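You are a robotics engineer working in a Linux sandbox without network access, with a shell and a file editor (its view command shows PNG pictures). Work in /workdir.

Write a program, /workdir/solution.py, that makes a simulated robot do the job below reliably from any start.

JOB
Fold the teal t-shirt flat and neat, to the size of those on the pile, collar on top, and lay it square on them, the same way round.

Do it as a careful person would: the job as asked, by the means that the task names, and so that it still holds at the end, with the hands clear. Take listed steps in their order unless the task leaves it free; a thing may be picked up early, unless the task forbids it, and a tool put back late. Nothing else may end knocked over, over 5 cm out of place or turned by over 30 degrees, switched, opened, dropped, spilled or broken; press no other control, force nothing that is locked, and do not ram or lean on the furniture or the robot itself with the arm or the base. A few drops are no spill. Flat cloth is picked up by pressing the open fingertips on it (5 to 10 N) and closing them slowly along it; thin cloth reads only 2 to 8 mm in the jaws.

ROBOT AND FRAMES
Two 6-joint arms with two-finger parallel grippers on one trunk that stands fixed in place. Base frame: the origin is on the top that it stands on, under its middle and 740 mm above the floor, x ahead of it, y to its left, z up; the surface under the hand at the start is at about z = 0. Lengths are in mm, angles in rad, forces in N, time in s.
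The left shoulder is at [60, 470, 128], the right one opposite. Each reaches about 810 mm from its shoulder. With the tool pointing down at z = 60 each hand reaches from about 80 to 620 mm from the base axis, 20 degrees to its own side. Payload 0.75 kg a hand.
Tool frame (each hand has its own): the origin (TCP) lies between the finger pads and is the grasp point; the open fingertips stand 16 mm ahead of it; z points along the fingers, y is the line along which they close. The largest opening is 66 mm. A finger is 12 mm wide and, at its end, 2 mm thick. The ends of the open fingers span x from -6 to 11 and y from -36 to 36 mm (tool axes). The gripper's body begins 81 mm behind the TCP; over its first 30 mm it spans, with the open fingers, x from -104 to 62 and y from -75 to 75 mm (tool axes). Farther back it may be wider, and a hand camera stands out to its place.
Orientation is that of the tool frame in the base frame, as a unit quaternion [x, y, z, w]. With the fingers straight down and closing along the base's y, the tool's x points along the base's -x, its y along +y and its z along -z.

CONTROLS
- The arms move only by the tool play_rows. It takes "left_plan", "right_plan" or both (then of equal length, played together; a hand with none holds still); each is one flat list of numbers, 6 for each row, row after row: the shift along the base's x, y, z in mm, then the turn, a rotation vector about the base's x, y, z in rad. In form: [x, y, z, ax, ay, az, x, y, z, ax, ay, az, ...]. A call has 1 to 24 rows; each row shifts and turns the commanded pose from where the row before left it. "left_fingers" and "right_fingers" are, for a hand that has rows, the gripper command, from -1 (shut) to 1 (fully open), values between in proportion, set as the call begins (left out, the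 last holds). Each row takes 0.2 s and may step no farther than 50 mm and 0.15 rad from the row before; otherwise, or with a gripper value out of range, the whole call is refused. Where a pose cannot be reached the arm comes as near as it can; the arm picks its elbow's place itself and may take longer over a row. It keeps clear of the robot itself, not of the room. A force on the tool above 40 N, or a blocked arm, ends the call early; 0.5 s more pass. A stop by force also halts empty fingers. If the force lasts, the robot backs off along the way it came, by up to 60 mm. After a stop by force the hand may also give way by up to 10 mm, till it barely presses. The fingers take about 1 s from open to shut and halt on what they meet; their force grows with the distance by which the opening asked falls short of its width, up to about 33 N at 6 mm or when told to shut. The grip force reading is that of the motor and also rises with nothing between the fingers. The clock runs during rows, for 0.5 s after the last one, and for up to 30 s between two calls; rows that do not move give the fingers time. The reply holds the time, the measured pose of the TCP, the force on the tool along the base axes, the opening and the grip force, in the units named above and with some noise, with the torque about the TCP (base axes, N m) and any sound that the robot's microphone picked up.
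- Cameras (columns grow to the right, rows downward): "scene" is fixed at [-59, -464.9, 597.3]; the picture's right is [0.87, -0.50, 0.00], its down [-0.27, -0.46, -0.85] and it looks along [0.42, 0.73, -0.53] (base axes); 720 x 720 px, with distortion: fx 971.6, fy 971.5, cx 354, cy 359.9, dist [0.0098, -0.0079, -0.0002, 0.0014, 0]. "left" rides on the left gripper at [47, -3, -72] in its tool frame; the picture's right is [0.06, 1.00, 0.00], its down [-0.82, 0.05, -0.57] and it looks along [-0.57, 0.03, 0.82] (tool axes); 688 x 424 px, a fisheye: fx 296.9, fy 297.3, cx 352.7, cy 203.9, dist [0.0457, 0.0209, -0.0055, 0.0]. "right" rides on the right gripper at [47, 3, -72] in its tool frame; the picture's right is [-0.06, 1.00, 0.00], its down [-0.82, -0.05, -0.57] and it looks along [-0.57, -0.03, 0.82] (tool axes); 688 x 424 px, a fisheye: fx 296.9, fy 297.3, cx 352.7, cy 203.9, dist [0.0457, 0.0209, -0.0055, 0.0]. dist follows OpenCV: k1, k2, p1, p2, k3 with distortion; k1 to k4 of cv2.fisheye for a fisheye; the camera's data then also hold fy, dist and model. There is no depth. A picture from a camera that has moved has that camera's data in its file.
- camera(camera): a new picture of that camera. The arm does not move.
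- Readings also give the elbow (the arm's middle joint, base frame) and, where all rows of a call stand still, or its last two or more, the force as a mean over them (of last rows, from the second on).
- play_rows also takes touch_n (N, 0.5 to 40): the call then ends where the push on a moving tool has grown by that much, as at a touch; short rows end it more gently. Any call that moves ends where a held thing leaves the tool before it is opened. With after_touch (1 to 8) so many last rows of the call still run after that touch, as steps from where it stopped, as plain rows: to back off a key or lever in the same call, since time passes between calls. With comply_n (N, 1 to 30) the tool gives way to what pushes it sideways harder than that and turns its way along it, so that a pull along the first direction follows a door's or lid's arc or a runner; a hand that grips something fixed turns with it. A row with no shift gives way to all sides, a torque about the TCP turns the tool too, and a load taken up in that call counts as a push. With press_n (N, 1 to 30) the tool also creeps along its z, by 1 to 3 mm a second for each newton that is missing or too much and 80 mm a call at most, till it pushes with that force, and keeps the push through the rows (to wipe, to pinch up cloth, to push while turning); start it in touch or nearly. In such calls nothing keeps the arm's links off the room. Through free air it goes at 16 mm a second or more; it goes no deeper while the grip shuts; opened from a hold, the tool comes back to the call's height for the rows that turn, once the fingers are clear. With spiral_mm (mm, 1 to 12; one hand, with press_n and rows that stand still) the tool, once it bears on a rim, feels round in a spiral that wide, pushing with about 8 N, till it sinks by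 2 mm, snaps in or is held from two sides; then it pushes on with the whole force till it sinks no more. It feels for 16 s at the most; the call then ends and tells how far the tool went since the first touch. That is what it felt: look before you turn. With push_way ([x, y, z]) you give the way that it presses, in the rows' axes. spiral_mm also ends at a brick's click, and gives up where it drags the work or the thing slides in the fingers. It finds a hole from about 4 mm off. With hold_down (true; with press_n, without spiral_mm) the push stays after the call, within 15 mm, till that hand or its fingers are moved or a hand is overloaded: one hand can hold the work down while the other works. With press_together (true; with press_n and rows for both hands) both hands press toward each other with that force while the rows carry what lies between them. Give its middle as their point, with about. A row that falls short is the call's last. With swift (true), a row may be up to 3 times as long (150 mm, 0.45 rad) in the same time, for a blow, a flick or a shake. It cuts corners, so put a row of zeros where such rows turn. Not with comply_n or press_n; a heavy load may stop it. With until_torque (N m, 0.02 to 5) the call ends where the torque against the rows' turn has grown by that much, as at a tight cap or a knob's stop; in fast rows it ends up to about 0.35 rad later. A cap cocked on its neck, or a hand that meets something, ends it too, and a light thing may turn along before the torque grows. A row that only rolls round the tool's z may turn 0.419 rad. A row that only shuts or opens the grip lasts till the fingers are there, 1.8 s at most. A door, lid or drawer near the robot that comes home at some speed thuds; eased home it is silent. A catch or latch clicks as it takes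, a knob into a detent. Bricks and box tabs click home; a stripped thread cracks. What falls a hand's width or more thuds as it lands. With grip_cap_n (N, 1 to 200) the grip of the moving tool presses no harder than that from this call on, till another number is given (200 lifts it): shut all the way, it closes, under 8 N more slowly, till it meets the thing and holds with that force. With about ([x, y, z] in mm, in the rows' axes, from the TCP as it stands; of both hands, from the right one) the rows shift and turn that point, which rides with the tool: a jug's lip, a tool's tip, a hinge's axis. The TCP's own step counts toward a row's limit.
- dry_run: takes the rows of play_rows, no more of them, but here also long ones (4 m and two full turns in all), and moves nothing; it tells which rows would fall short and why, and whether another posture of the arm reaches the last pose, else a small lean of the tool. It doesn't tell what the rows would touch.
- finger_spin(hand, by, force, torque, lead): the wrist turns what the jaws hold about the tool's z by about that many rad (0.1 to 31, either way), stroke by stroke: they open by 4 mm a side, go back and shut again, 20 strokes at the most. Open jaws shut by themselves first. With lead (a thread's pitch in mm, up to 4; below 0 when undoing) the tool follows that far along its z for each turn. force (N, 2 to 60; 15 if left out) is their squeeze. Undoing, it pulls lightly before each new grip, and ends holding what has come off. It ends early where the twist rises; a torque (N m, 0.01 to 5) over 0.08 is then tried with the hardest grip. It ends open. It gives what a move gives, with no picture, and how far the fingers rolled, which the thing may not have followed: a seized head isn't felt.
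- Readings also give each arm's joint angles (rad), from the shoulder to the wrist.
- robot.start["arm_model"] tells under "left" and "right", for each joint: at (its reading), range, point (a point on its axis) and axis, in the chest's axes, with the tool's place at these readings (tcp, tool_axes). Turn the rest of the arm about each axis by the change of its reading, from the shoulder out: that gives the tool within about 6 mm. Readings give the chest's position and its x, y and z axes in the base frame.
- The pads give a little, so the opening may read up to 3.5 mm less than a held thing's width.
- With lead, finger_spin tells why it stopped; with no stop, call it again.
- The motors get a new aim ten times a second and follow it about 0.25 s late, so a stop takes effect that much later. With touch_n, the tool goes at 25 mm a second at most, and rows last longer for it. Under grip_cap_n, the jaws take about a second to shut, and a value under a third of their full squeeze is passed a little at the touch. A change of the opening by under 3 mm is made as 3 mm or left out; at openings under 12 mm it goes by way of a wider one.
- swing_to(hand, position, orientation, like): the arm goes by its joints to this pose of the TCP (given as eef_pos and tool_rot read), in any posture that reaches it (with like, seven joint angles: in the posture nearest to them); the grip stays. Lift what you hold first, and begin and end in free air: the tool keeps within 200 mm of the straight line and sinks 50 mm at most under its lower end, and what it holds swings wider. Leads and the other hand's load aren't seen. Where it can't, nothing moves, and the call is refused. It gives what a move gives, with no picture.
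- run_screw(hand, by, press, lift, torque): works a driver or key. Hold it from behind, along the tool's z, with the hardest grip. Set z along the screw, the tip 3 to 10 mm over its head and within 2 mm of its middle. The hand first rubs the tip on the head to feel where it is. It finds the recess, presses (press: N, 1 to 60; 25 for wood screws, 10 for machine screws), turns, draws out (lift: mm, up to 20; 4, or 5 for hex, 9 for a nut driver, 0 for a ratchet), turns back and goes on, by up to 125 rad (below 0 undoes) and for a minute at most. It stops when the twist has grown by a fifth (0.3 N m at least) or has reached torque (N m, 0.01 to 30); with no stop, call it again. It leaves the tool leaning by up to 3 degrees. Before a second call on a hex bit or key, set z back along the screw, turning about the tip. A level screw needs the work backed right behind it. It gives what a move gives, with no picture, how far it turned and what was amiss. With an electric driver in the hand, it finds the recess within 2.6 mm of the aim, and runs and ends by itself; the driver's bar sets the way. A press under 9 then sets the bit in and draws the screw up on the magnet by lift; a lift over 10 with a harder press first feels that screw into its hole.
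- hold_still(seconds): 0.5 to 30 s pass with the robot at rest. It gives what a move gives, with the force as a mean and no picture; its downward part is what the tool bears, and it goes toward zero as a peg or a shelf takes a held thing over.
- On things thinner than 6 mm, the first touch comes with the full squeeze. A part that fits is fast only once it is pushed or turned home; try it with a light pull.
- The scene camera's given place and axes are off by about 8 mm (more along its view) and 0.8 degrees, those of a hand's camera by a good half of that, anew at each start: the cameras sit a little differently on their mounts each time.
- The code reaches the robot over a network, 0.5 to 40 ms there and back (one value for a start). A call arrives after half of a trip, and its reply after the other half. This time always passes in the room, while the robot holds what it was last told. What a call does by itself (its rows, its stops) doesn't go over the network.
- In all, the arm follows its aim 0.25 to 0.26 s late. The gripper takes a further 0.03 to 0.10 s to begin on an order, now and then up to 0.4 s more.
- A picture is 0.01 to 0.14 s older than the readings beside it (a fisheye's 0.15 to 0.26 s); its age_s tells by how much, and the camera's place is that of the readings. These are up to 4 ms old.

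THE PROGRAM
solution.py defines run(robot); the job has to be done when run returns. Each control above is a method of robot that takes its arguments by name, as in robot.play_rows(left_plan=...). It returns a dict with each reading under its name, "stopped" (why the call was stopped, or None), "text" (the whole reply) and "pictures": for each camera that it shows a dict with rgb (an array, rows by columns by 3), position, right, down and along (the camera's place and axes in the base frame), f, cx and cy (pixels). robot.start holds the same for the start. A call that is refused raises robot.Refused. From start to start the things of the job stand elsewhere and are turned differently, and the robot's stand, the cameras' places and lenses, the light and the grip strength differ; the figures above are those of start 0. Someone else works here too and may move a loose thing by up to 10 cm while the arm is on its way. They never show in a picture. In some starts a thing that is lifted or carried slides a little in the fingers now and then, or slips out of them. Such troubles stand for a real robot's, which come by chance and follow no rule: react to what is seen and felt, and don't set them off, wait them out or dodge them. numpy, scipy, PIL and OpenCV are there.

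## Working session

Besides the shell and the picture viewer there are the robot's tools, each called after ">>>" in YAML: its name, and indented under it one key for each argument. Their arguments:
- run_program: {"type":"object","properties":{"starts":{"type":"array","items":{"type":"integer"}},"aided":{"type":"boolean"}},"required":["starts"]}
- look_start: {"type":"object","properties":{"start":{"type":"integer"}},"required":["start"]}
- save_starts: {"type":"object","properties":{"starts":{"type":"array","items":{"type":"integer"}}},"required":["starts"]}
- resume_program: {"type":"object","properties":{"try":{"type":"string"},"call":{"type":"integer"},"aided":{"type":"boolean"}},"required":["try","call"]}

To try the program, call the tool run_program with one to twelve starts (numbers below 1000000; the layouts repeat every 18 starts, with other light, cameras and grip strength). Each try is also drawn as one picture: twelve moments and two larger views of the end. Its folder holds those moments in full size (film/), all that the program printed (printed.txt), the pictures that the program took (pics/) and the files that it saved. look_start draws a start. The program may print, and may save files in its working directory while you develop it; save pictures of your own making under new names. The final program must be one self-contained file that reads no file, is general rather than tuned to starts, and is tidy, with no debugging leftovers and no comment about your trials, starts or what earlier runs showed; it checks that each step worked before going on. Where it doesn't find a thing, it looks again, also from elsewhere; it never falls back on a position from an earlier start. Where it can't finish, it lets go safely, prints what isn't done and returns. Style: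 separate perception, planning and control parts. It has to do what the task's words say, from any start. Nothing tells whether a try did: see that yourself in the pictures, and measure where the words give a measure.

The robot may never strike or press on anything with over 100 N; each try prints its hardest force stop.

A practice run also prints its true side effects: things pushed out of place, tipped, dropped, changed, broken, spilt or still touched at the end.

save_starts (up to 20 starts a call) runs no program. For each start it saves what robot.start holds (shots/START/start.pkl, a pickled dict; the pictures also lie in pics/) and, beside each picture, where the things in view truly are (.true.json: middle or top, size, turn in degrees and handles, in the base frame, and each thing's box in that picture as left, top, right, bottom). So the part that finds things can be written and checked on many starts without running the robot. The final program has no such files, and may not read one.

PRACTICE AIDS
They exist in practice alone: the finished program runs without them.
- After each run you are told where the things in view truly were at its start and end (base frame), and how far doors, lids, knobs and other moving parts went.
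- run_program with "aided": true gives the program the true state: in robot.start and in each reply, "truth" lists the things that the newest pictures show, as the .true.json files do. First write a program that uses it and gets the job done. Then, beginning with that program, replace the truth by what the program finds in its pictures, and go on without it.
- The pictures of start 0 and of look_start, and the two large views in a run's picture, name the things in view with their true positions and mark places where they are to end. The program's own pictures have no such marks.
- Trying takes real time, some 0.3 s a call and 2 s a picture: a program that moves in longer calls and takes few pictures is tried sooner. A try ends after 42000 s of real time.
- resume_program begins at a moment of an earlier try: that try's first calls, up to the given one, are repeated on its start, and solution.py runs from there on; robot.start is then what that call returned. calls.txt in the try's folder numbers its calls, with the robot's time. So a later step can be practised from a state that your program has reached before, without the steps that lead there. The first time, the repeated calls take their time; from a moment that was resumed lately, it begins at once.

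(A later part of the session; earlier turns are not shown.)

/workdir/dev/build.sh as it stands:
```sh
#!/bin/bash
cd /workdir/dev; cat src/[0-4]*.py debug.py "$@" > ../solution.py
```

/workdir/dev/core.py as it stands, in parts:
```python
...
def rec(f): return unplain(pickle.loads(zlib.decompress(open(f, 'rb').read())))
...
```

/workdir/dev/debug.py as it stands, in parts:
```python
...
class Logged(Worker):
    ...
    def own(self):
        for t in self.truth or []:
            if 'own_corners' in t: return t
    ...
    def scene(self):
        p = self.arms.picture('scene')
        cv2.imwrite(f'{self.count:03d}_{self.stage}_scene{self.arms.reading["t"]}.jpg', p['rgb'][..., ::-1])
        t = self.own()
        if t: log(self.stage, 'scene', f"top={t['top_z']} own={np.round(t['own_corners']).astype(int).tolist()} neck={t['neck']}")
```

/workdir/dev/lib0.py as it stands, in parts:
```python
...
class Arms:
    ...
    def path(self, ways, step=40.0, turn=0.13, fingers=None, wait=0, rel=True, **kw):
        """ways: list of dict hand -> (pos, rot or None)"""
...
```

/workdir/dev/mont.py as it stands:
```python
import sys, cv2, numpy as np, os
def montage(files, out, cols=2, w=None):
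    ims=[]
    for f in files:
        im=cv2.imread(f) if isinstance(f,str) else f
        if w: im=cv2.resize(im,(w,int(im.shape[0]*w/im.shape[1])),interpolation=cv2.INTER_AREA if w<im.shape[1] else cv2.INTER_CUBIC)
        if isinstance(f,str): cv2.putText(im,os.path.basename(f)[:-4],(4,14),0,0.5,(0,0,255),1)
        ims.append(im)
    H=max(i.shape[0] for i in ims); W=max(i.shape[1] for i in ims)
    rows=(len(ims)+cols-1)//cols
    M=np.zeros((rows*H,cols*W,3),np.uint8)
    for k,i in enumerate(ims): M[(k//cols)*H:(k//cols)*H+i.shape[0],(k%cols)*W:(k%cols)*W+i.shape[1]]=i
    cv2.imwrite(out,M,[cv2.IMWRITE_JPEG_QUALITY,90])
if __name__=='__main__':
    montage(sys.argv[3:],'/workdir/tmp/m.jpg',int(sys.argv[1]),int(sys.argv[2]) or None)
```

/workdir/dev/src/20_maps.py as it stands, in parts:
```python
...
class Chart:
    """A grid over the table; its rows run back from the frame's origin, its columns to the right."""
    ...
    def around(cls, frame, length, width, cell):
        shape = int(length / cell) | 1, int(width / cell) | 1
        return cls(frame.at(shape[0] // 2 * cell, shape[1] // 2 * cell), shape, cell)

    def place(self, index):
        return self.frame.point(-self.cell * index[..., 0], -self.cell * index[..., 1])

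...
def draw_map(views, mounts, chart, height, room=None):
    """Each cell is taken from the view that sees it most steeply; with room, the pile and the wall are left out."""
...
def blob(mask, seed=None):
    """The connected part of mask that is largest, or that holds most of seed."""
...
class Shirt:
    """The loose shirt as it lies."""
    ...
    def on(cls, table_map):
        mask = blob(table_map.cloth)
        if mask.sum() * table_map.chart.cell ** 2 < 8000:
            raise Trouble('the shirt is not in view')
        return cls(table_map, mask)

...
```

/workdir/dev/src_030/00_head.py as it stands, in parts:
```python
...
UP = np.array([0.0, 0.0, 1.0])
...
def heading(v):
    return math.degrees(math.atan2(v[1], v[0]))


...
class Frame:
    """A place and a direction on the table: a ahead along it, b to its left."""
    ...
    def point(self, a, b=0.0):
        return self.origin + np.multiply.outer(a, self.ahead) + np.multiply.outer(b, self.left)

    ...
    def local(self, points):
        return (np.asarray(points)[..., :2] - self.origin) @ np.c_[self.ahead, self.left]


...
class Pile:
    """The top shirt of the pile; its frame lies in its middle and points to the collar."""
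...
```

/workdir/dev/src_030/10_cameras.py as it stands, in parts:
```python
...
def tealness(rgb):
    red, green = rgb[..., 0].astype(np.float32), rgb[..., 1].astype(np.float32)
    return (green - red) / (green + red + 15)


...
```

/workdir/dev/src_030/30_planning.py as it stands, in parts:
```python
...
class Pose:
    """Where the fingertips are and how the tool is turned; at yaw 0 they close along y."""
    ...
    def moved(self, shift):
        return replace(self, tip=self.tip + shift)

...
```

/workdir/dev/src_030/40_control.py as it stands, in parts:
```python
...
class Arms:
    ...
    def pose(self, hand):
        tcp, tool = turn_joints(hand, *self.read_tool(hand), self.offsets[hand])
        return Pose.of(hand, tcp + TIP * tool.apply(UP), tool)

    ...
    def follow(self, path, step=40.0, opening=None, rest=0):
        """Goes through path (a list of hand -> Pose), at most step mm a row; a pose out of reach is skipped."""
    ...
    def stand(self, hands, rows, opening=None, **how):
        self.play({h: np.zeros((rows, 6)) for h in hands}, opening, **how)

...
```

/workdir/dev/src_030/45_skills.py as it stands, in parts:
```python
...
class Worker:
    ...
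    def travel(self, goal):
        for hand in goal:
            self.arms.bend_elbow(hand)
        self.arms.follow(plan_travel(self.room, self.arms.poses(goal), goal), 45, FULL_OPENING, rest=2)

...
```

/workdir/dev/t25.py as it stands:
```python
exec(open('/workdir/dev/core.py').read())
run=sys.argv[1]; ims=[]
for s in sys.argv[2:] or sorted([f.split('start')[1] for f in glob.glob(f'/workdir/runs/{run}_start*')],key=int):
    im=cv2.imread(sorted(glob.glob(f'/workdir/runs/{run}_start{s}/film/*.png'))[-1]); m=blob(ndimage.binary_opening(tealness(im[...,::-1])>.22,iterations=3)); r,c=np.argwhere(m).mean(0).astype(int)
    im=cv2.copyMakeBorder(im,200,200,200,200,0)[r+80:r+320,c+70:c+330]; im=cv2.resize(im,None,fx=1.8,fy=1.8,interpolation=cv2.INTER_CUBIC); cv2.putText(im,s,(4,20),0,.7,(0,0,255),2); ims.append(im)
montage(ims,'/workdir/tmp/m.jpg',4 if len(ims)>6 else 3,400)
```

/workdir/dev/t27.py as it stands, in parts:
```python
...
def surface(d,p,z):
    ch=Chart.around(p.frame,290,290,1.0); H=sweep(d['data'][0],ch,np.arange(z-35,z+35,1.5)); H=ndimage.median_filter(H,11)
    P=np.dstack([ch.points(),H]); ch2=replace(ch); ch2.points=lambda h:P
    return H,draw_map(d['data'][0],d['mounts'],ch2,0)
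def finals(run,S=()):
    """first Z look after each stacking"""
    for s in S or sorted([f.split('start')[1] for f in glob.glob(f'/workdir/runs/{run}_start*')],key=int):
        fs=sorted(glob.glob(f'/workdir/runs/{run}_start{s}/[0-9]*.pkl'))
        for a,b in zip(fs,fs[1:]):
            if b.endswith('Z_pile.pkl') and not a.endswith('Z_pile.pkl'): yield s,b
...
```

>>> run_program:
  starts: [867170,206540,75556,320771,439034,43685,34578,365727,423797,303342,713133,405049]

```text
start 867170: the program ran to its end; ended at 242 s after 119 calls; force stops 0; side effects: none; picture: runs/030_start867170/film.png
truly, at the start (base frame, mm): teal t-shirt middle [220.0, 99.0, 19.0], its own corners (two of the hem, then the upper outer ends) [[187.0, 108.0, -5.0], [182.0, 83.0, -5.0], [250.0, 14.0, -5.0], [113.0, 152.0, -5.0]], the middle of its top edge [223.0, 147.0, -5.0], 25% lying open; folded teal t-shirt middle [119.0, -206.0, 43.0]; folded teal t-shirt middle [125.0, -204.0, 23.0]; folded teal t-shirt middle [117.0, -201.0, 3.0]; lint roller middle [466.0, 535.0, 19.0], turned -76.0 degrees
truly, at the end (base frame, mm): teal t-shirt middle [95.0, -211.0, 64.0], its own corners (two of the hem, then the upper outer ends) [[184.0, -151.0, 61.0], [182.0, -205.0, 61.0], [97.0, -170.0, 71.0], [154.0, -266.0, 65.0]], the middle of its top edge [188.0, -159.0, 60.0], 23% lying open; folded teal t-shirt middle [114.0, -207.0, 38.0]; folded teal t-shirt middle [122.0, -205.0, 20.0]; folded teal t-shirt middle [116.0, -201.0, 2.0]; lint roller middle [466.0, 535.0, 19.0], turned -76.0 degrees; sticky notes middle [567.0, -470.0, -1.0], turned -93.0 degrees
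Done.

start 206540: the program ran to its end; ended at 245 s after 119 calls; force stops 0; side effects: none; picture: runs/030_start206540/film.png
truly, at the start (base frame, mm): teal t-shirt middle [205.0, 139.0, 19.0], its own corners (two of the hem, then the upper outer ends) [[174.0, 154.0, -4.0], [165.0, 131.0, -4.0], [219.0, 49.0, -5.0], [110.0, 211.0, -5.0]], the middle of its top edge [217.0, 185.0, -4.0], 25% lying open; sticky notes middle [572.0, -338.0, -1.0], turned -88.0 degrees; lint roller middle [379.0, 654.0, 20.0], turned -71.0 degrees; folded teal t-shirt middle [134.0, -185.0, 43.0]; folded teal t-shirt middle [140.0, -185.0, 23.0]; folded teal t-shirt middle [133.0, -180.0, 4.0]
truly, at the end (base frame, mm): teal t-shirt middle [117.0, -184.0, 66.0], its own corners (two of the hem, then the upper outer ends) [[221.0, -141.0, 61.0], [202.0, -191.0, 66.0], [144.0, -154.0, 73.0], [147.0, -235.0, 71.0]], the middle of its top edge [219.0, -148.0, 78.0], 22% lying open; folded teal t-shirt middle [129.0, -186.0, 40.0]; folded teal t-shirt middle [138.0, -185.0, 21.0]; folded teal t-shirt middle [132.0, -180.0, 3.0]; sticky notes middle [572.0, -338.0, -1.0], turned -88.0 degrees
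Done.

start 75556: the program ran to its end; ended at 250 s after 119 calls; force stops 0; side effects: none; picture: runs/030_start75556/film.png
truly, at the start (base frame, mm): teal t-shirt middle [285.0, 159.0, 17.0], its own corners (two of the hem, then the upper outer ends) [[251.0, 159.0, -6.0], [254.0, 133.0, -6.0], [340.0, 87.0, -6.0], [168.0, 179.0, -7.0]], the middle of its top edge [274.0, 206.0, -6.0], 25% lying open; folded teal t-shirt middle [142.0, -214.0, 41.0]; folded teal t-shirt middle [148.0, -212.0, 22.0]; folded teal t-shirt middle [140.0, -210.0, 2.0]; lint roller middle [452.0, 598.0, 18.0], turned -76.0 degrees
truly, at the end (base frame, mm): teal t-shirt middle [125.0, -219.0, 62.0], its own corners (two of the hem, then the upper outer ends) [[212.0, -153.0, 57.0], [208.0, -208.0, 64.0], [134.0, -160.0, 72.0], [176.0, -254.0, 70.0]], the middle of its top edge [219.0, -169.0, 60.0], 24% lying open; folded teal t-shirt middle [139.0, -216.0, 38.0]; folded teal t-shirt middle [147.0, -213.0, 19.0]; folded teal t-shirt middle [140.0, -210.0, 1.0]; lint roller middle [452.0, 598.0, 18.0], turned -76.0 degrees; sticky notes middle [565.0, -406.0, -3.0], turned -93.0 degrees
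Done.

start 320771: the program ran to its end; ended at 250 s after 119 calls; force stops 0; side effects: none; picture: runs/030_start320771/film.png
truly, at the start (base frame, mm): teal t-shirt middle [327.0, 42.0, 22.0], its own corners (two of the hem, then the upper outer ends) [[301.0, 64.0, -1.0], [286.0, 43.0, -1.0], [322.0, -48.0, -2.0], [250.0, 133.0, -2.0]], the middle of its top edge [349.0, 85.0, -1.0], 25% lying open; folded teal t-shirt middle [103.0, -193.0, 46.0]; folded teal t-shirt middle [109.0, -195.0, 26.0]; folded teal t-shirt middle [104.0, -188.0, 7.0]; lint roller middle [592.0, 510.0, 23.0], turned -89.0 degrees
truly, at the end (base frame, mm): teal t-shirt middle [88.0, -188.0, 68.0], its own corners (two of the hem, then the upper outer ends) [[200.0, -170.0, 63.0], [148.0, -242.0, 80.0], [142.0, -151.0, 73.0], [110.0, -255.0, 64.0]], the middle of its top edge [193.0, -202.0, 65.0], 25% lying open; folded teal t-shirt middle [99.0, -193.0, 43.0]; folded teal t-shirt middle [107.0, -195.0, 24.0]; folded teal t-shirt middle [103.0, -188.0, 6.0]; sticky notes middle [463.0, -492.0, 2.0], turned -106.0 degrees
Done.

start 439034: the program ran to its end; ended at 254 s after 119 calls; force stops 0; side effects: none; picture: runs/030_start439034/film.png
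truly, at the start (base frame, mm): teal t-shirt middle [317.0, 104.0, 15.0], its own corners (two of the hem, then the upper outer ends) [[284.0, 115.0, -8.0], [278.0, 90.0, -8.0], [343.0, 17.0, -8.0], [213.0, 162.0, -9.0]], the middle of its top edge [322.0, 151.0, -8.0], 25% lying open; folded teal t-shirt middle [186.0, -223.0, 39.0]; folded teal t-shirt middle [192.0, -222.0, 20.0]; folded teal t-shirt middle [185.0, -218.0, 0.0]; lint roller middle [533.0, 557.0, 16.0], turned -83.0 degrees
truly, at the end (base frame, mm): teal t-shirt middle [176.0, -226.0, 62.0], its own corners (two of the hem, then the upper outer ends) [[278.0, -173.0, 60.0], [258.0, -220.0, 67.0], [204.0, -181.0, 67.0], [221.0, -252.0, 58.0]], the middle of its top edge [284.0, -210.0, 57.0], 23% lying open; folded teal t-shirt middle [181.0, -223.0, 36.0]; folded teal t-shirt middle [190.0, -223.0, 17.0]; folded teal t-shirt middle [184.0, -218.0, -1.0]; sticky notes middle [520.0, -452.0, -5.0], turned -100.0 degrees; lint roller middle [533.0, 557.0, 16.0], turned -83.0 degrees
Done.

start 43685: the program ran to its end; ended at 254 s after 119 calls; force stops 0; side effects: none; picture: runs/030_start43685/film.png
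truly, at the start (base frame, mm): teal t-shirt middle [321.0, 146.0, 19.0], its own corners (two of the hem, then the upper outer ends) [[301.0, 173.0, -4.0], [282.0, 156.0, -4.0], [295.0, 59.0, -4.0], [267.0, 252.0, -4.0]], the middle of its top edge [352.0, 182.0, -4.0], 25% lying open; folded teal t-shirt middle [192.0, -158.0, 44.0]; folded teal t-shirt middle [198.0, -157.0, 24.0]; folded teal t-shirt middle [190.0, -154.0, 4.0]; lint roller middle [526.0, 564.0, 20.0], turned -85.0 degrees
truly, at the end (base frame, mm): teal t-shirt middle [184.0, -157.0, 69.0], its own corners (two of the hem, then the upper outer ends) [[274.0, -102.0, 66.0], [258.0, -154.0, 69.0], [193.0, -120.0, 73.0], [224.0, -181.0, 79.0]], the middle of its top edge [282.0, -128.0, 59.0], 24% lying open; folded teal t-shirt middle [190.0, -159.0, 41.0]; folded teal t-shirt middle [197.0, -158.0, 22.0]; folded teal t-shirt middle [190.0, -154.0, 4.0]; sticky notes middle [475.0, -444.0, 0.0], turned -102.0 degrees; lint roller middle [526.0, 564.0, 20.0], turned -85.0 degrees
Done.

start 34578: the program ran to its end; ended at 251 s after 118 calls; force stops 0; side effects: none; picture: runs/030_start34578/film.png
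truly, at the start (base frame, mm): teal t-shirt middle [312.0, 22.0, 24.0], its own corners (two of the hem, then the upper outer ends) [[281.0, 36.0, 1.0], [272.0, 12.0, 1.0], [329.0, -67.0, 1.0], [214.0, 90.0, 1.0]], the middle of its top edge [322.0, 68.0, 1.0], 25% lying open; folded teal t-shirt middle [137.0, -228.0, 49.0]; folded teal t-shirt middle [143.0, -226.0, 29.0]; folded teal t-shirt middle [135.0, -223.0, 9.0]; lint roller middle [503.0, 508.0, 25.0], turned -78.0 degrees
truly, at the end (base frame, mm): teal t-shirt middle [125.0, -227.0, 69.0], its own corners (two of the hem, then the upper outer ends) [[191.0, -109.0, 65.0], [215.0, -222.0, 73.0], [151.0, -170.0, 71.0], [188.0, -250.0, 67.0]], the middle of its top edge [225.0, -204.0, 69.0], 25% lying open; folded teal t-shirt middle [134.0, -230.0, 44.0]; folded teal t-shirt middle [142.0, -227.0, 26.0]; folded teal t-shirt middle [135.0, -223.0, 8.0]; sticky notes middle [565.0, -501.0, 5.0], turned -95.0 degrees
Done.

start 365727: the program ran to its end; ended at 250 s after 119 calls; force stops 0; side effects: none; picture: runs/030_start365727/film.png
truly, at the start (base frame, mm): teal t-shirt middle [220.0, 106.0, 19.0], its own corners (two of the hem, then the upper outer ends) [[186.0, 105.0, -4.0], [188.0, 80.0, -4.0], [274.0, 33.0, -5.0], [102.0, 125.0, -5.0]], the middle of its top edge [209.0, 152.0, -4.0], 25% lying open; folded teal t-shirt middle [153.0, -257.0, 43.0]; folded teal t-shirt middle [159.0, -260.0, 23.0]; folded teal t-shirt middle [155.0, -252.0, 4.0]; lint roller middle [439.0, 562.0, 20.0], turned -75.0 degrees
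truly, at the end (base frame, mm): teal t-shirt middle [142.0, -254.0, 65.0], its own corners (two of the hem, then the upper outer ends) [[231.0, -287.0, 63.0], [200.0, -324.0, 69.0], [188.0, -218.0, 70.0], [172.0, -294.0, 65.0]], the middle of its top edge [244.0, -296.0, 59.0], 25% lying open; folded teal t-shirt middle [143.0, -254.0, 39.0]; folded teal t-shirt middle [153.0, -258.0, 21.0]; folded teal t-shirt middle [152.0, -251.0, 3.0]; lint roller middle [439.0, 562.0, 20.0], turned -75.0 degrees; sticky notes middle [560.0, -441.0, -1.0], turned -92.0 degrees
Done.

start 423797: the program ran to its end; ended at 249 s after 119 calls; force stops 0; side effects: none; picture: runs/030_start423797/film.png
truly, at the start (base frame, mm): teal t-shirt middle [225.0, 177.0, 17.0], its own corners (two of the hem, then the upper outer ends) [[192.0, 184.0, -6.0], [188.0, 159.0, -6.0], [261.0, 93.0, -7.0], [116.0, 224.0, -7.0]], the middle of its top edge [226.0, 224.0, -7.0], 25% lying open; sticky notes middle [551.0, -374.0, -3.0], turned -94.0 degrees; folded teal t-shirt middle [213.0, -156.0, 41.0]; folded teal t-shirt middle [218.0, -153.0, 21.0]; folded teal t-shirt middle [210.0, -153.0, 2.0]; lint roller middle [471.0, 633.0, 18.0], turned -77.0 degrees
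truly, at the end (base frame, mm): teal t-shirt middle [202.0, -159.0, 65.0], its own corners (two of the hem, then the upper outer ends) [[259.0, -70.0, 63.0], [299.0, -136.0, 72.0], [218.0, -102.0, 73.0], [268.0, -174.0, 68.0]], the middle of its top edge [294.0, -100.0, 61.0], 25% lying open; folded teal t-shirt middle [212.0, -157.0, 39.0]; folded teal t-shirt middle [218.0, -154.0, 20.0]; folded teal t-shirt middle [210.0, -153.0, 1.0]; sticky notes middle [551.0, -374.0, -3.0], turned -94.0 degrees
Done.

start 303342: the program ran to its end; ended at 250 s after 120 calls; force stops 0; side effects: none; picture: runs/030_start303342/film.png
truly, at the start (base frame, mm): teal t-shirt middle [305.0, 108.0, 24.0], its own corners (two of the hem, then the upper outer ends) [[279.0, 130.0, 1.0], [264.0, 109.0, 1.0], [297.0, 17.0, 0.0], [230.0, 200.0, 0.0]], the middle of its top edge [327.0, 150.0, 1.0], 25% lying open; folded teal t-shirt middle [103.0, -166.0, 48.0]; folded teal t-shirt middle [109.0, -166.0, 28.0]; folded teal t-shirt middle [102.0, -161.0, 9.0]; lint roller middle [495.0, 583.0, 25.0], turned -81.0 degrees
truly, at the end (base frame, mm): teal t-shirt middle [83.0, -171.0, 69.0], its own corners (two of the hem, then the upper outer ends) [[189.0, -127.0, 67.0], [169.0, -187.0, 69.0], [116.0, -127.0, 69.0], [114.0, -246.0, 65.0]], the middle of its top edge [193.0, -160.0, 66.0], 23% lying open; folded teal t-shirt middle [97.0, -167.0, 44.0]; folded teal t-shirt middle [106.0, -166.0, 26.0]; folded teal t-shirt middle [101.0, -161.0, 8.0]; sticky notes middle [507.0, -427.0, 4.0], turned -98.0 degrees; lint roller middle [495.0, 583.0, 25.0], turned -81.0 degrees
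Done.

start 713133: the program ran to its end; ended at 256 s after 120 calls; force stops 0; side effects: none; picture: runs/030_start713133/film.png
truly, at the start (base frame, mm): teal t-shirt middle [335.0, 42.0, 25.0], its own corners (two of the hem, then the upper outer ends) [[303.0, 54.0, 1.0], [296.0, 30.0, 1.0], [359.0, -45.0, 1.0], [233.0, 103.0, 1.0]], the middle of its top edge [342.0, 89.0, 1.0], 25% lying open; folded teal t-shirt middle [85.0, -235.0, 49.0]; folded teal t-shirt middle [91.0, -238.0, 29.0]; folded teal t-shirt middle [87.0, -231.0, 9.0]; lint roller middle [595.0, 490.0, 25.0], turned -91.0 degrees
truly, at the end (base frame, mm): teal t-shirt middle [70.0, -227.0, 72.0], its own corners (two of the hem, then the upper outer ends) [[163.0, -238.0, 81.0], [123.0, -276.0, 84.0], [113.0, -189.0, 72.0], [86.0, -292.0, 69.0]], the middle of its top edge [175.0, -261.0, 66.0], 24% lying open; folded teal t-shirt middle [82.0, -235.0, 46.0]; folded teal t-shirt middle [89.0, -238.0, 27.0]; folded teal t-shirt middle [86.0, -231.0, 9.0]; sticky notes middle [442.0, -509.0, 5.0], turned -108.0 degrees; lint roller middle [595.0, 490.0, 25.0], turned -91.0 degrees
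Done.

start 405049: the program ran to its end; ended at 319 s after 147 calls; force stops 0; side effects: none; picture: runs/030_start405049/film.png
truly, at the start (base frame, mm): teal t-shirt middle [286.0, -5.0, 24.0], its own corners (two of the hem, then the upper outer ends) [[261.0, 18.0, 1.0], [245.0, -2.0, 1.0], [275.0, -95.0, 0.0], [215.0, 90.0, 0.0]], the middle of its top edge [310.0, 36.0, 1.0], 25% lying open; folded teal t-shirt middle [135.0, -244.0, 48.0]; folded teal t-shirt middle [141.0, -246.0, 28.0]; folded teal t-shirt middle [136.0, -239.0, 9.0]; lint roller middle [591.0, 396.0, 25.0], turned -93.0 degrees; sticky notes middle [394.0, -594.0, 4.0], turned -110.0 degrees
truly, at the end (base frame, mm): teal t-shirt middle [122.0, -246.0, 69.0], its own corners (two of the hem, then the upper outer ends) [[240.0, -231.0, 63.0], [212.0, -289.0, 67.0], [168.0, -204.0, 73.0], [110.0, -331.0, 62.0]], the middle of its top edge [228.0, -266.0, 61.0], 23% lying open; folded teal t-shirt middle [130.0, -243.0, 45.0]; folded teal t-shirt middle [139.0, -246.0, 26.0]; folded teal t-shirt middle [135.0, -239.0, 8.0]; sticky notes middle [394.0, -594.0, 4.0], turned -110.0 degrees
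Done.
```

```bash
cd /workdir/dev; cp ../solution.py clean_030.py; python3 ev.py 030; python3 t27.py 030
```

```text
[('206540', 37), ('303342', 37), ('320771', 37), ('t34578', 37), ('365727', 37), ('405049', 45), ('423797', 37), ('t43685', 37), ('439034', 37), ('713133', 37), ('t75556', 37), ('867170', 37)]
34578 L0 h[17 31 44] sd 8.1 print [ -5 -13] -4 err 20
43685 L17 h[25 40 52] sd 8.4 print [ 2 -5] 0 err 10
75556 L10 h[20 35 42] sd 7.5 print [-6  6] 3 err 12
206540 L8 h[23 36 50] sd 9.7 print [-4  6] 4 err 13
303342 L6 h[20 30 41] sd 6.5 print [-9 -4] -1 err 17
320771 L11 h[23 35 42] sd 6.7 print [-6  5] -1 err 12
365727 L3 h[20 37 46] sd 8.4 print [1 7] 0 err 10
405049 L13 h[18 30 42] sd 7.8 print [-3 -6] 0 err 6
423797 L5 h[26 36 42] sd 5.6 print [-1 -1] -2 err 11
439034 L14 h[20 36 44] sd 7.8 print [-3 -5] -1 err 8
713133 L9 h[23 35 44] sd 6.1 print [-2 -1] 0 err 12
867170 L2 h[20 38 44] sd 8.0 print [-7 10] 5 err 20
```

View /workdir/tmp/m.jpg

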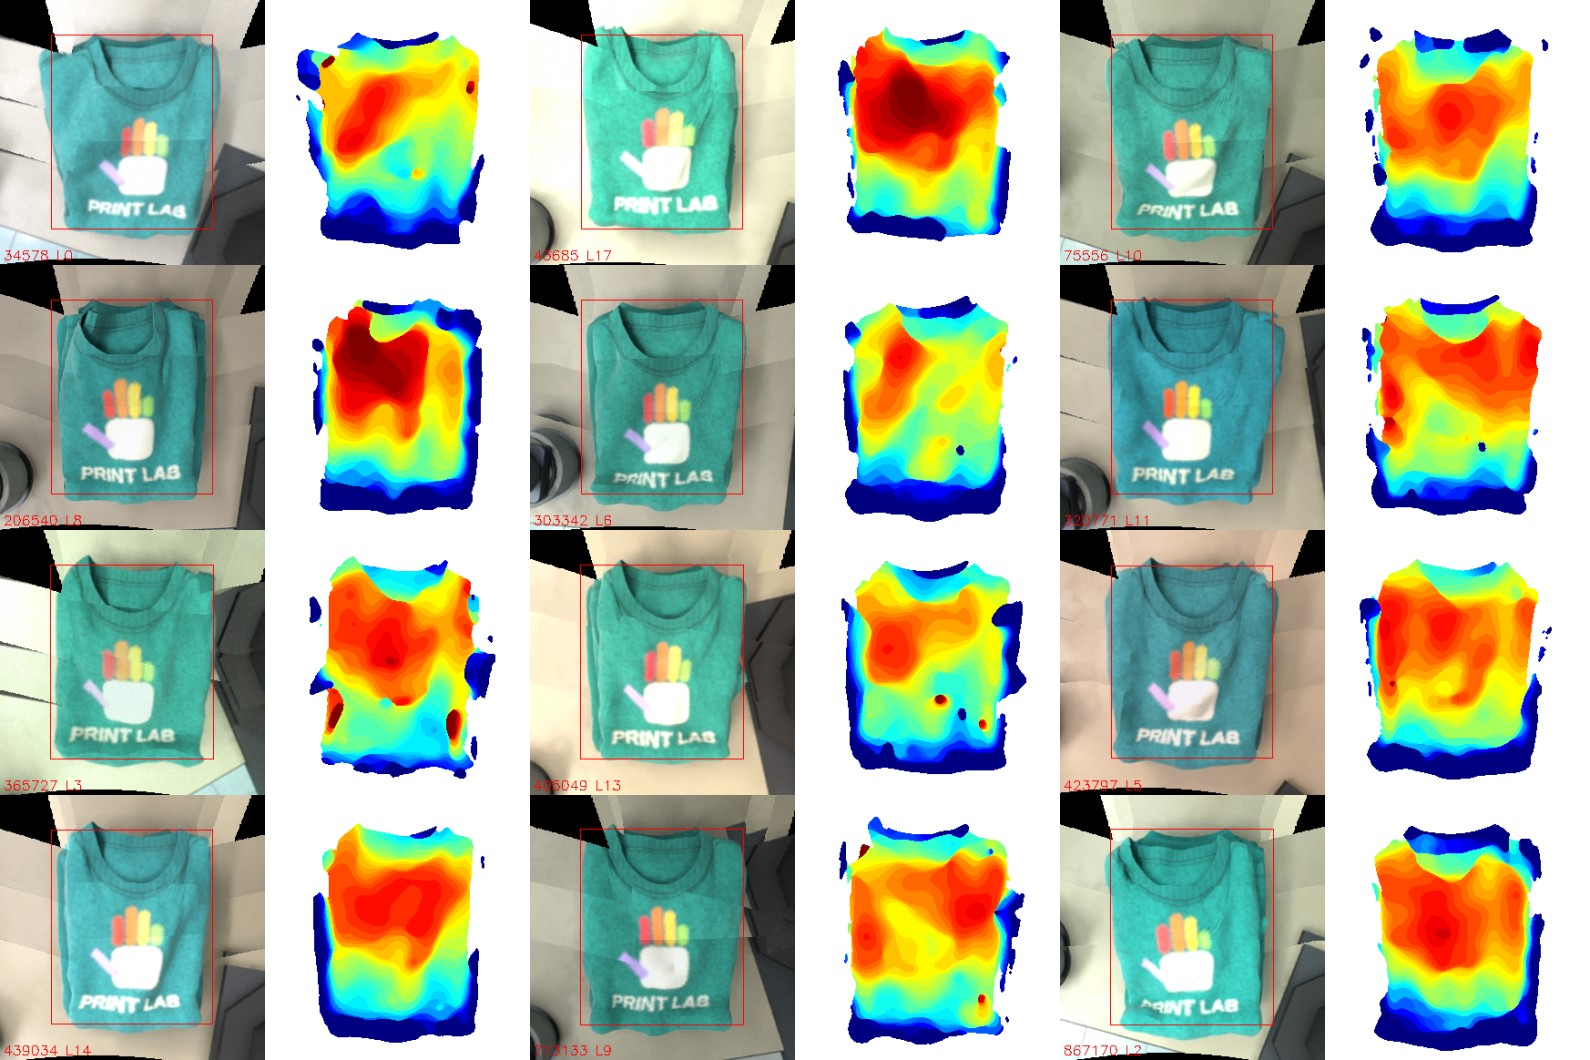

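```bash
cd /workdir/dev; cat t44.py | head -30; cat > t55.py <<'E'
# outline of the finished stack (surface-projected) against the pile's own outline
exec(open('/workdir/dev/t27.py').read().split("if __name__")[0])
def ext(d,p,z,least):
    H,m=surface(d,p,z); mask=blob(ndimage.binary_opening(m.cloth&(H>p.top+least),iterations=4))
    mask=ndimage.binary_fill_holes(mask)
    a,b=p.frame.local(m.chart.place(np.argwhere(mask))).T
    L=[b[abs(a-s)<8].max(initial=0) for s in (60,0,-60)]; R=[-b[abs(a-s)<8].min(initial=0) for s in (60,0,-60)]
    return np.array([a.max(),a.min(),b.max(),-b.min(),*L,*R])
def sil(d,p,z):
    m=draw_map(d['data'][0],d['mounts'],Chart.around(p.frame,300,300,1.),z); a,b=p.frame.local(Shirt.on(m).points).T
    return np.array([a.max(),a.min(),b.max(),-b.min()])
rows=[]
for s,f in finals(sys.argv[1],sys.argv[2:]):
    d=rec(f); p=d['room'].pile; k=rec(sorted(glob.glob(os.path.dirname(f)+'/*K_pile.pkl'))[-1])
    r=np.r_[sil(k,p,p.top-8),sil(d,p,p.top+15),ext(d,p,p.top+25,6)]; rows.append(r); print(f'{s:>7}',*[f'{x:5.0f}' for x in r])
print('   mean',*[f'{x:5.0f}' for x in np.mean(rows,0)]); print('       ',*[f'{x:>5}' for x in 'pF pB pL pR F B L R tF tB tL tR L60 L0 L-60 R60 R0 R-60'.split()])
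E
python3 t55.py 030; python3 t25.py 030
```

```text
# true corners of the packet against those of the pile's top shirt
exec(open('/workdir/dev/core.py').read())
R=[]
for run in sys.argv[1:]:
  for D in sorted(glob.glob(f'/workdir/runs/{run}_start*')):
    fs=sorted(glob.glob(D+'/*Z_pile.pkl'))
    if not fs: continue
    d=rec(fs[0]); p=d['room'].pile; t=own(d)
    if not t: continue
    q=max([t for t in d['truth'] if 'folded' in t['name']],key=lambda t:t['top_z']); f=Frame(np.array(q['centre'][:2]),p.frame.angle)
    def C(t):
        c=f.local(t['corners']); return np.array([c[(c@[a,b]).argmax()] for a,b in ((1,1),(1,-1),(-1,1),(-1,-1))])
    reach=distance(p.frame.point(131,48),SHOULDER['left'][:2]); I=lambda x:str(np.round(x).astype(int).tolist()).replace(', ',',')
    R.append((reach,f"{run} {D.split('start')[1]:>6} {reach:.0f} mine {I(C(t))} mid {I(f.local(t['centre']))} neck {I(f.local(t['neck']))} hem {I(f.local(t['own_corners'][:2]))}",C(q)))
for r in sorted(R,key=lambda r:r[0]): print(r[1])
print('pile',np.mean([r[2] for r in R],0).round().tolist(),np.std([r[2] for r in R],0).round().tolist())
  34578   112  -110    92    92   109  -119   105    98   109  -111   103    89    98    98    81    89    85    81
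  43685   113  -110    93    93   121  -114    90    85   114  -114    93    87    91    88    79    81    76    80
  75556   114  -110    94    92   110  -122    97    90   108  -112    92    83    89    87    80    80    78    81
 206540   114  -110    94    93   110  -119    85    83   108  -112    87    86    82    86    76    86    82    78
 303342   112  -111    95    91   107  -127    86    94   103  -110    88    88    88    86    79    86    83    81
 320771   114  -109    93    93   110  -120    95   104   109  -112    98    92    95    90    91    92    82    82
 365727   112  -111    95    94   117  -117    87    94   116  -120    89    90    75    83    79    90    80    77
 405049   113  -111    95    92   112  -113    85    96   111  -109    88    93    86    86    77    86    89    80
 423797   112  -109    93    91   115  -119    98    96   113  -103   101    88    97    98    85    88    78    78
 439034   112  -111    93    93   116  -118    85    89   114  -103    84    83    81    81    79    81    78    82
 713133   115  -110    93    93   117  -121    91    97   121  -118    90    98    90    87    82    90    89    74
 867170   114  -110    95    92   110  -126    99    85   102  -115    91    84    90    83    76    84    83    79
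   mean   113  -110    94    92   113  -120    92    93   111  -112    92    88    88    88    80    86    82    79
           pF    pB    pL    pR     F     B     L     R    tF    tB    tL    tR   L60    L0  L-60   R60    R0  R-60
```

View /workdir/tmp/m.jpg

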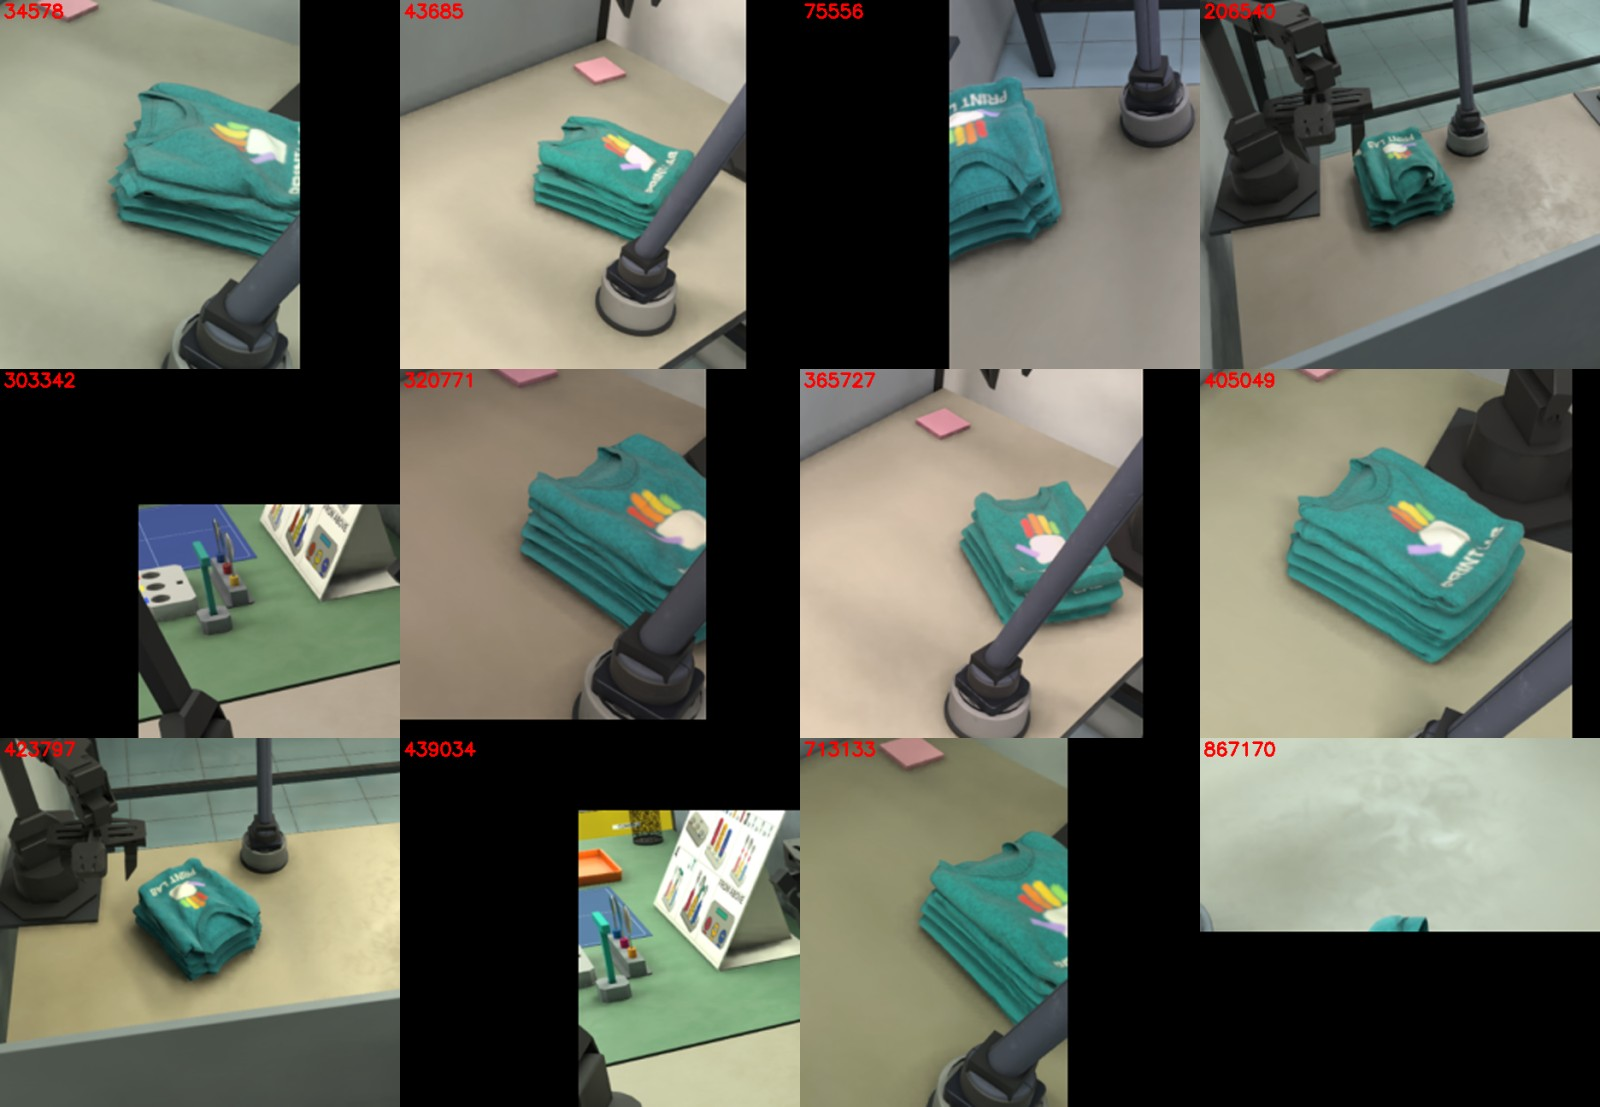

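```bash
cd /workdir/dev; for r in 015 017 018 019 030; do python3 t27.py $r | python3 -c "
import sys,re,numpy as np
L=[re.search(r'h\[ *(-?\d+) +(\d+) +(\d+)\] sd ([\d.]+)',l).groups() for l in sys.stdin]; A=np.array(L,float); print('$r',A.mean(0).round(1),sorted(A[:,2].astype(int).tolist()))"; done
cat > e21.py <<'E'

def run(robot):
    W = Logged(robot); a = W.arms
    def state(n):
        W.scene(); t = W.own(); q = max([t for t in W.truth if 'folded' in t['name']], key=lambda t: t['top_z'])
        print(n, t['top_z'], q['top_z'], t['centre'], t['neck'])
        return t, q
    t, q = state('start')
    f = Frame(np.array(q['centre'][:2]), heading(np.subtract(t['neck'], t['centre'])))
    W.room.pile = Pile(f, 213, 178, q['top_z'])
    for n, (x, y) in enumerate([(35, 20), (10, 30), (55, 25), (30, -15)]):
        p = Pose(np.r_[f.point(x, y), t['top_z'] + 25], f.angle)
        W.travel({'right': p})
        a.follow([{'right': p.moved(-35 * UP)}], 15)
        a.stand(['right'], 10, press_n=8, push_way=[0, 0, -1]); print('  tip z', a.pose('right').tip[2].round())
        a.follow([{'right': p.moved(20 * UP)}], 15, rest=4)
        state(n)
E
./build.sh e21.py; tail -3 ../runs/030_start43685/calls.txt
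```

```text
015 [19.6 33.1 43.8  7.7] [38, 38, 40, 40, 42, 44, 45, 46, 46, 47, 48, 52]
017 [21.  32.4 41.3  6.5] [35, 38, 40, 41, 41, 41, 41, 41, 43, 43, 44, 48]
018 [20.8 34.6 45.5  8.1] [41, 41, 42, 44, 44, 45, 45, 46, 46, 47, 59]
019 [18.4 32.9 43.1  8.1] [38, 40, 40, 41, 41, 42, 43, 44, 45, 46, 47, 50]
030 [21.2 34.9 44.4  7.6] [41, 42, 42, 42, 42, 44, 44, 44, 44, 46, 50, 52]
117 250.1 s play_rows
118 250.2 s camera
119 253.6 s play_rows
```

>>> resume_program:
  try: "030_start43685"
  call: 119
  aided: true

```text
start 43685: the program ran to its end; ended at 289 s after 21 calls; force stops 0; side effects: none; picture: runs/031_start43685/film.png
truly, at the start (base frame, mm): teal t-shirt middle [321.0, 146.0, 19.0], its own corners (two of the hem, then the upper outer ends) [[301.0, 173.0, -4.0], [282.0, 156.0, -4.0], [295.0, 59.0, -4.0], [267.0, 252.0, -4.0]], the middle of its top edge [352.0, 182.0, -4.0], 25% lying open; folded teal t-shirt middle [192.0, -158.0, 44.0]; folded teal t-shirt middle [198.0, -157.0, 24.0]; folded teal t-shirt middle [190.0, -154.0, 4.0]; lint roller middle [526.0, 564.0, 20.0], turned -85.0 degrees
truly, at the end (base frame, mm): teal t-shirt middle [185.0, -157.0, 62.0], its own corners (two of the hem, then the upper outer ends) [[275.0, -102.0, 59.0], [262.0, -155.0, 58.0], [193.0, -119.0, 65.0], [228.0, -181.0, 62.0]], the middle of its top edge [291.0, -129.0, 55.0], 24% lying open; folded teal t-shirt middle [189.0, -159.0, 39.0]; folded teal t-shirt middle [197.0, -158.0, 21.0]; folded teal t-shirt middle [190.0, -154.0, 3.0]; lint roller middle [526.0, 564.0, 20.0], turned -85.0 degrees; sticky notes middle [475.0, -444.0, 0.0], turned -102.0 degrees
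start 101.0 54.0 [184.0, -157.0, 69.0] [282.0, -128.0, 59.0]
  tip z 63.0
0 88.0 54.0 [184.0, -157.0, 65.0] [287.0, -130.0, 56.0]
  tip z 62.0
1 86.0 54.0 [184.0, -157.0, 64.0] [286.0, -130.0, 56.0]
  tip z 58.0
2 85.0 54.0 [185.0, -156.0, 63.0] [290.0, -128.0, 55.0]
  tip z 60.0
3 85.0 54.0 [185.0, -157.0, 62.0] [291.0, -129.0, 55.0]
```

```bash
cd /workdir/dev; python3 - <<'E'
exec(open('core.py').read())
fs=sorted(glob.glob('../runs/031_start43685/*scene*.jpg')); ims=[]
for f in (fs[0],fs[1],fs[-1]):
    im=cv2.imread(f); m=blob(tealness(im[...,::-1])>.2); r,c=np.argwhere(m).mean(0).astype(int); im=cv2.copyMakeBorder(im,300,300,300,300,0)
    ims.append(im[r+100:r+500,c+60:c+540])
montage(ims,'/workdir/tmp/m.jpg',3,480)
E
```

```text
(no output)
```

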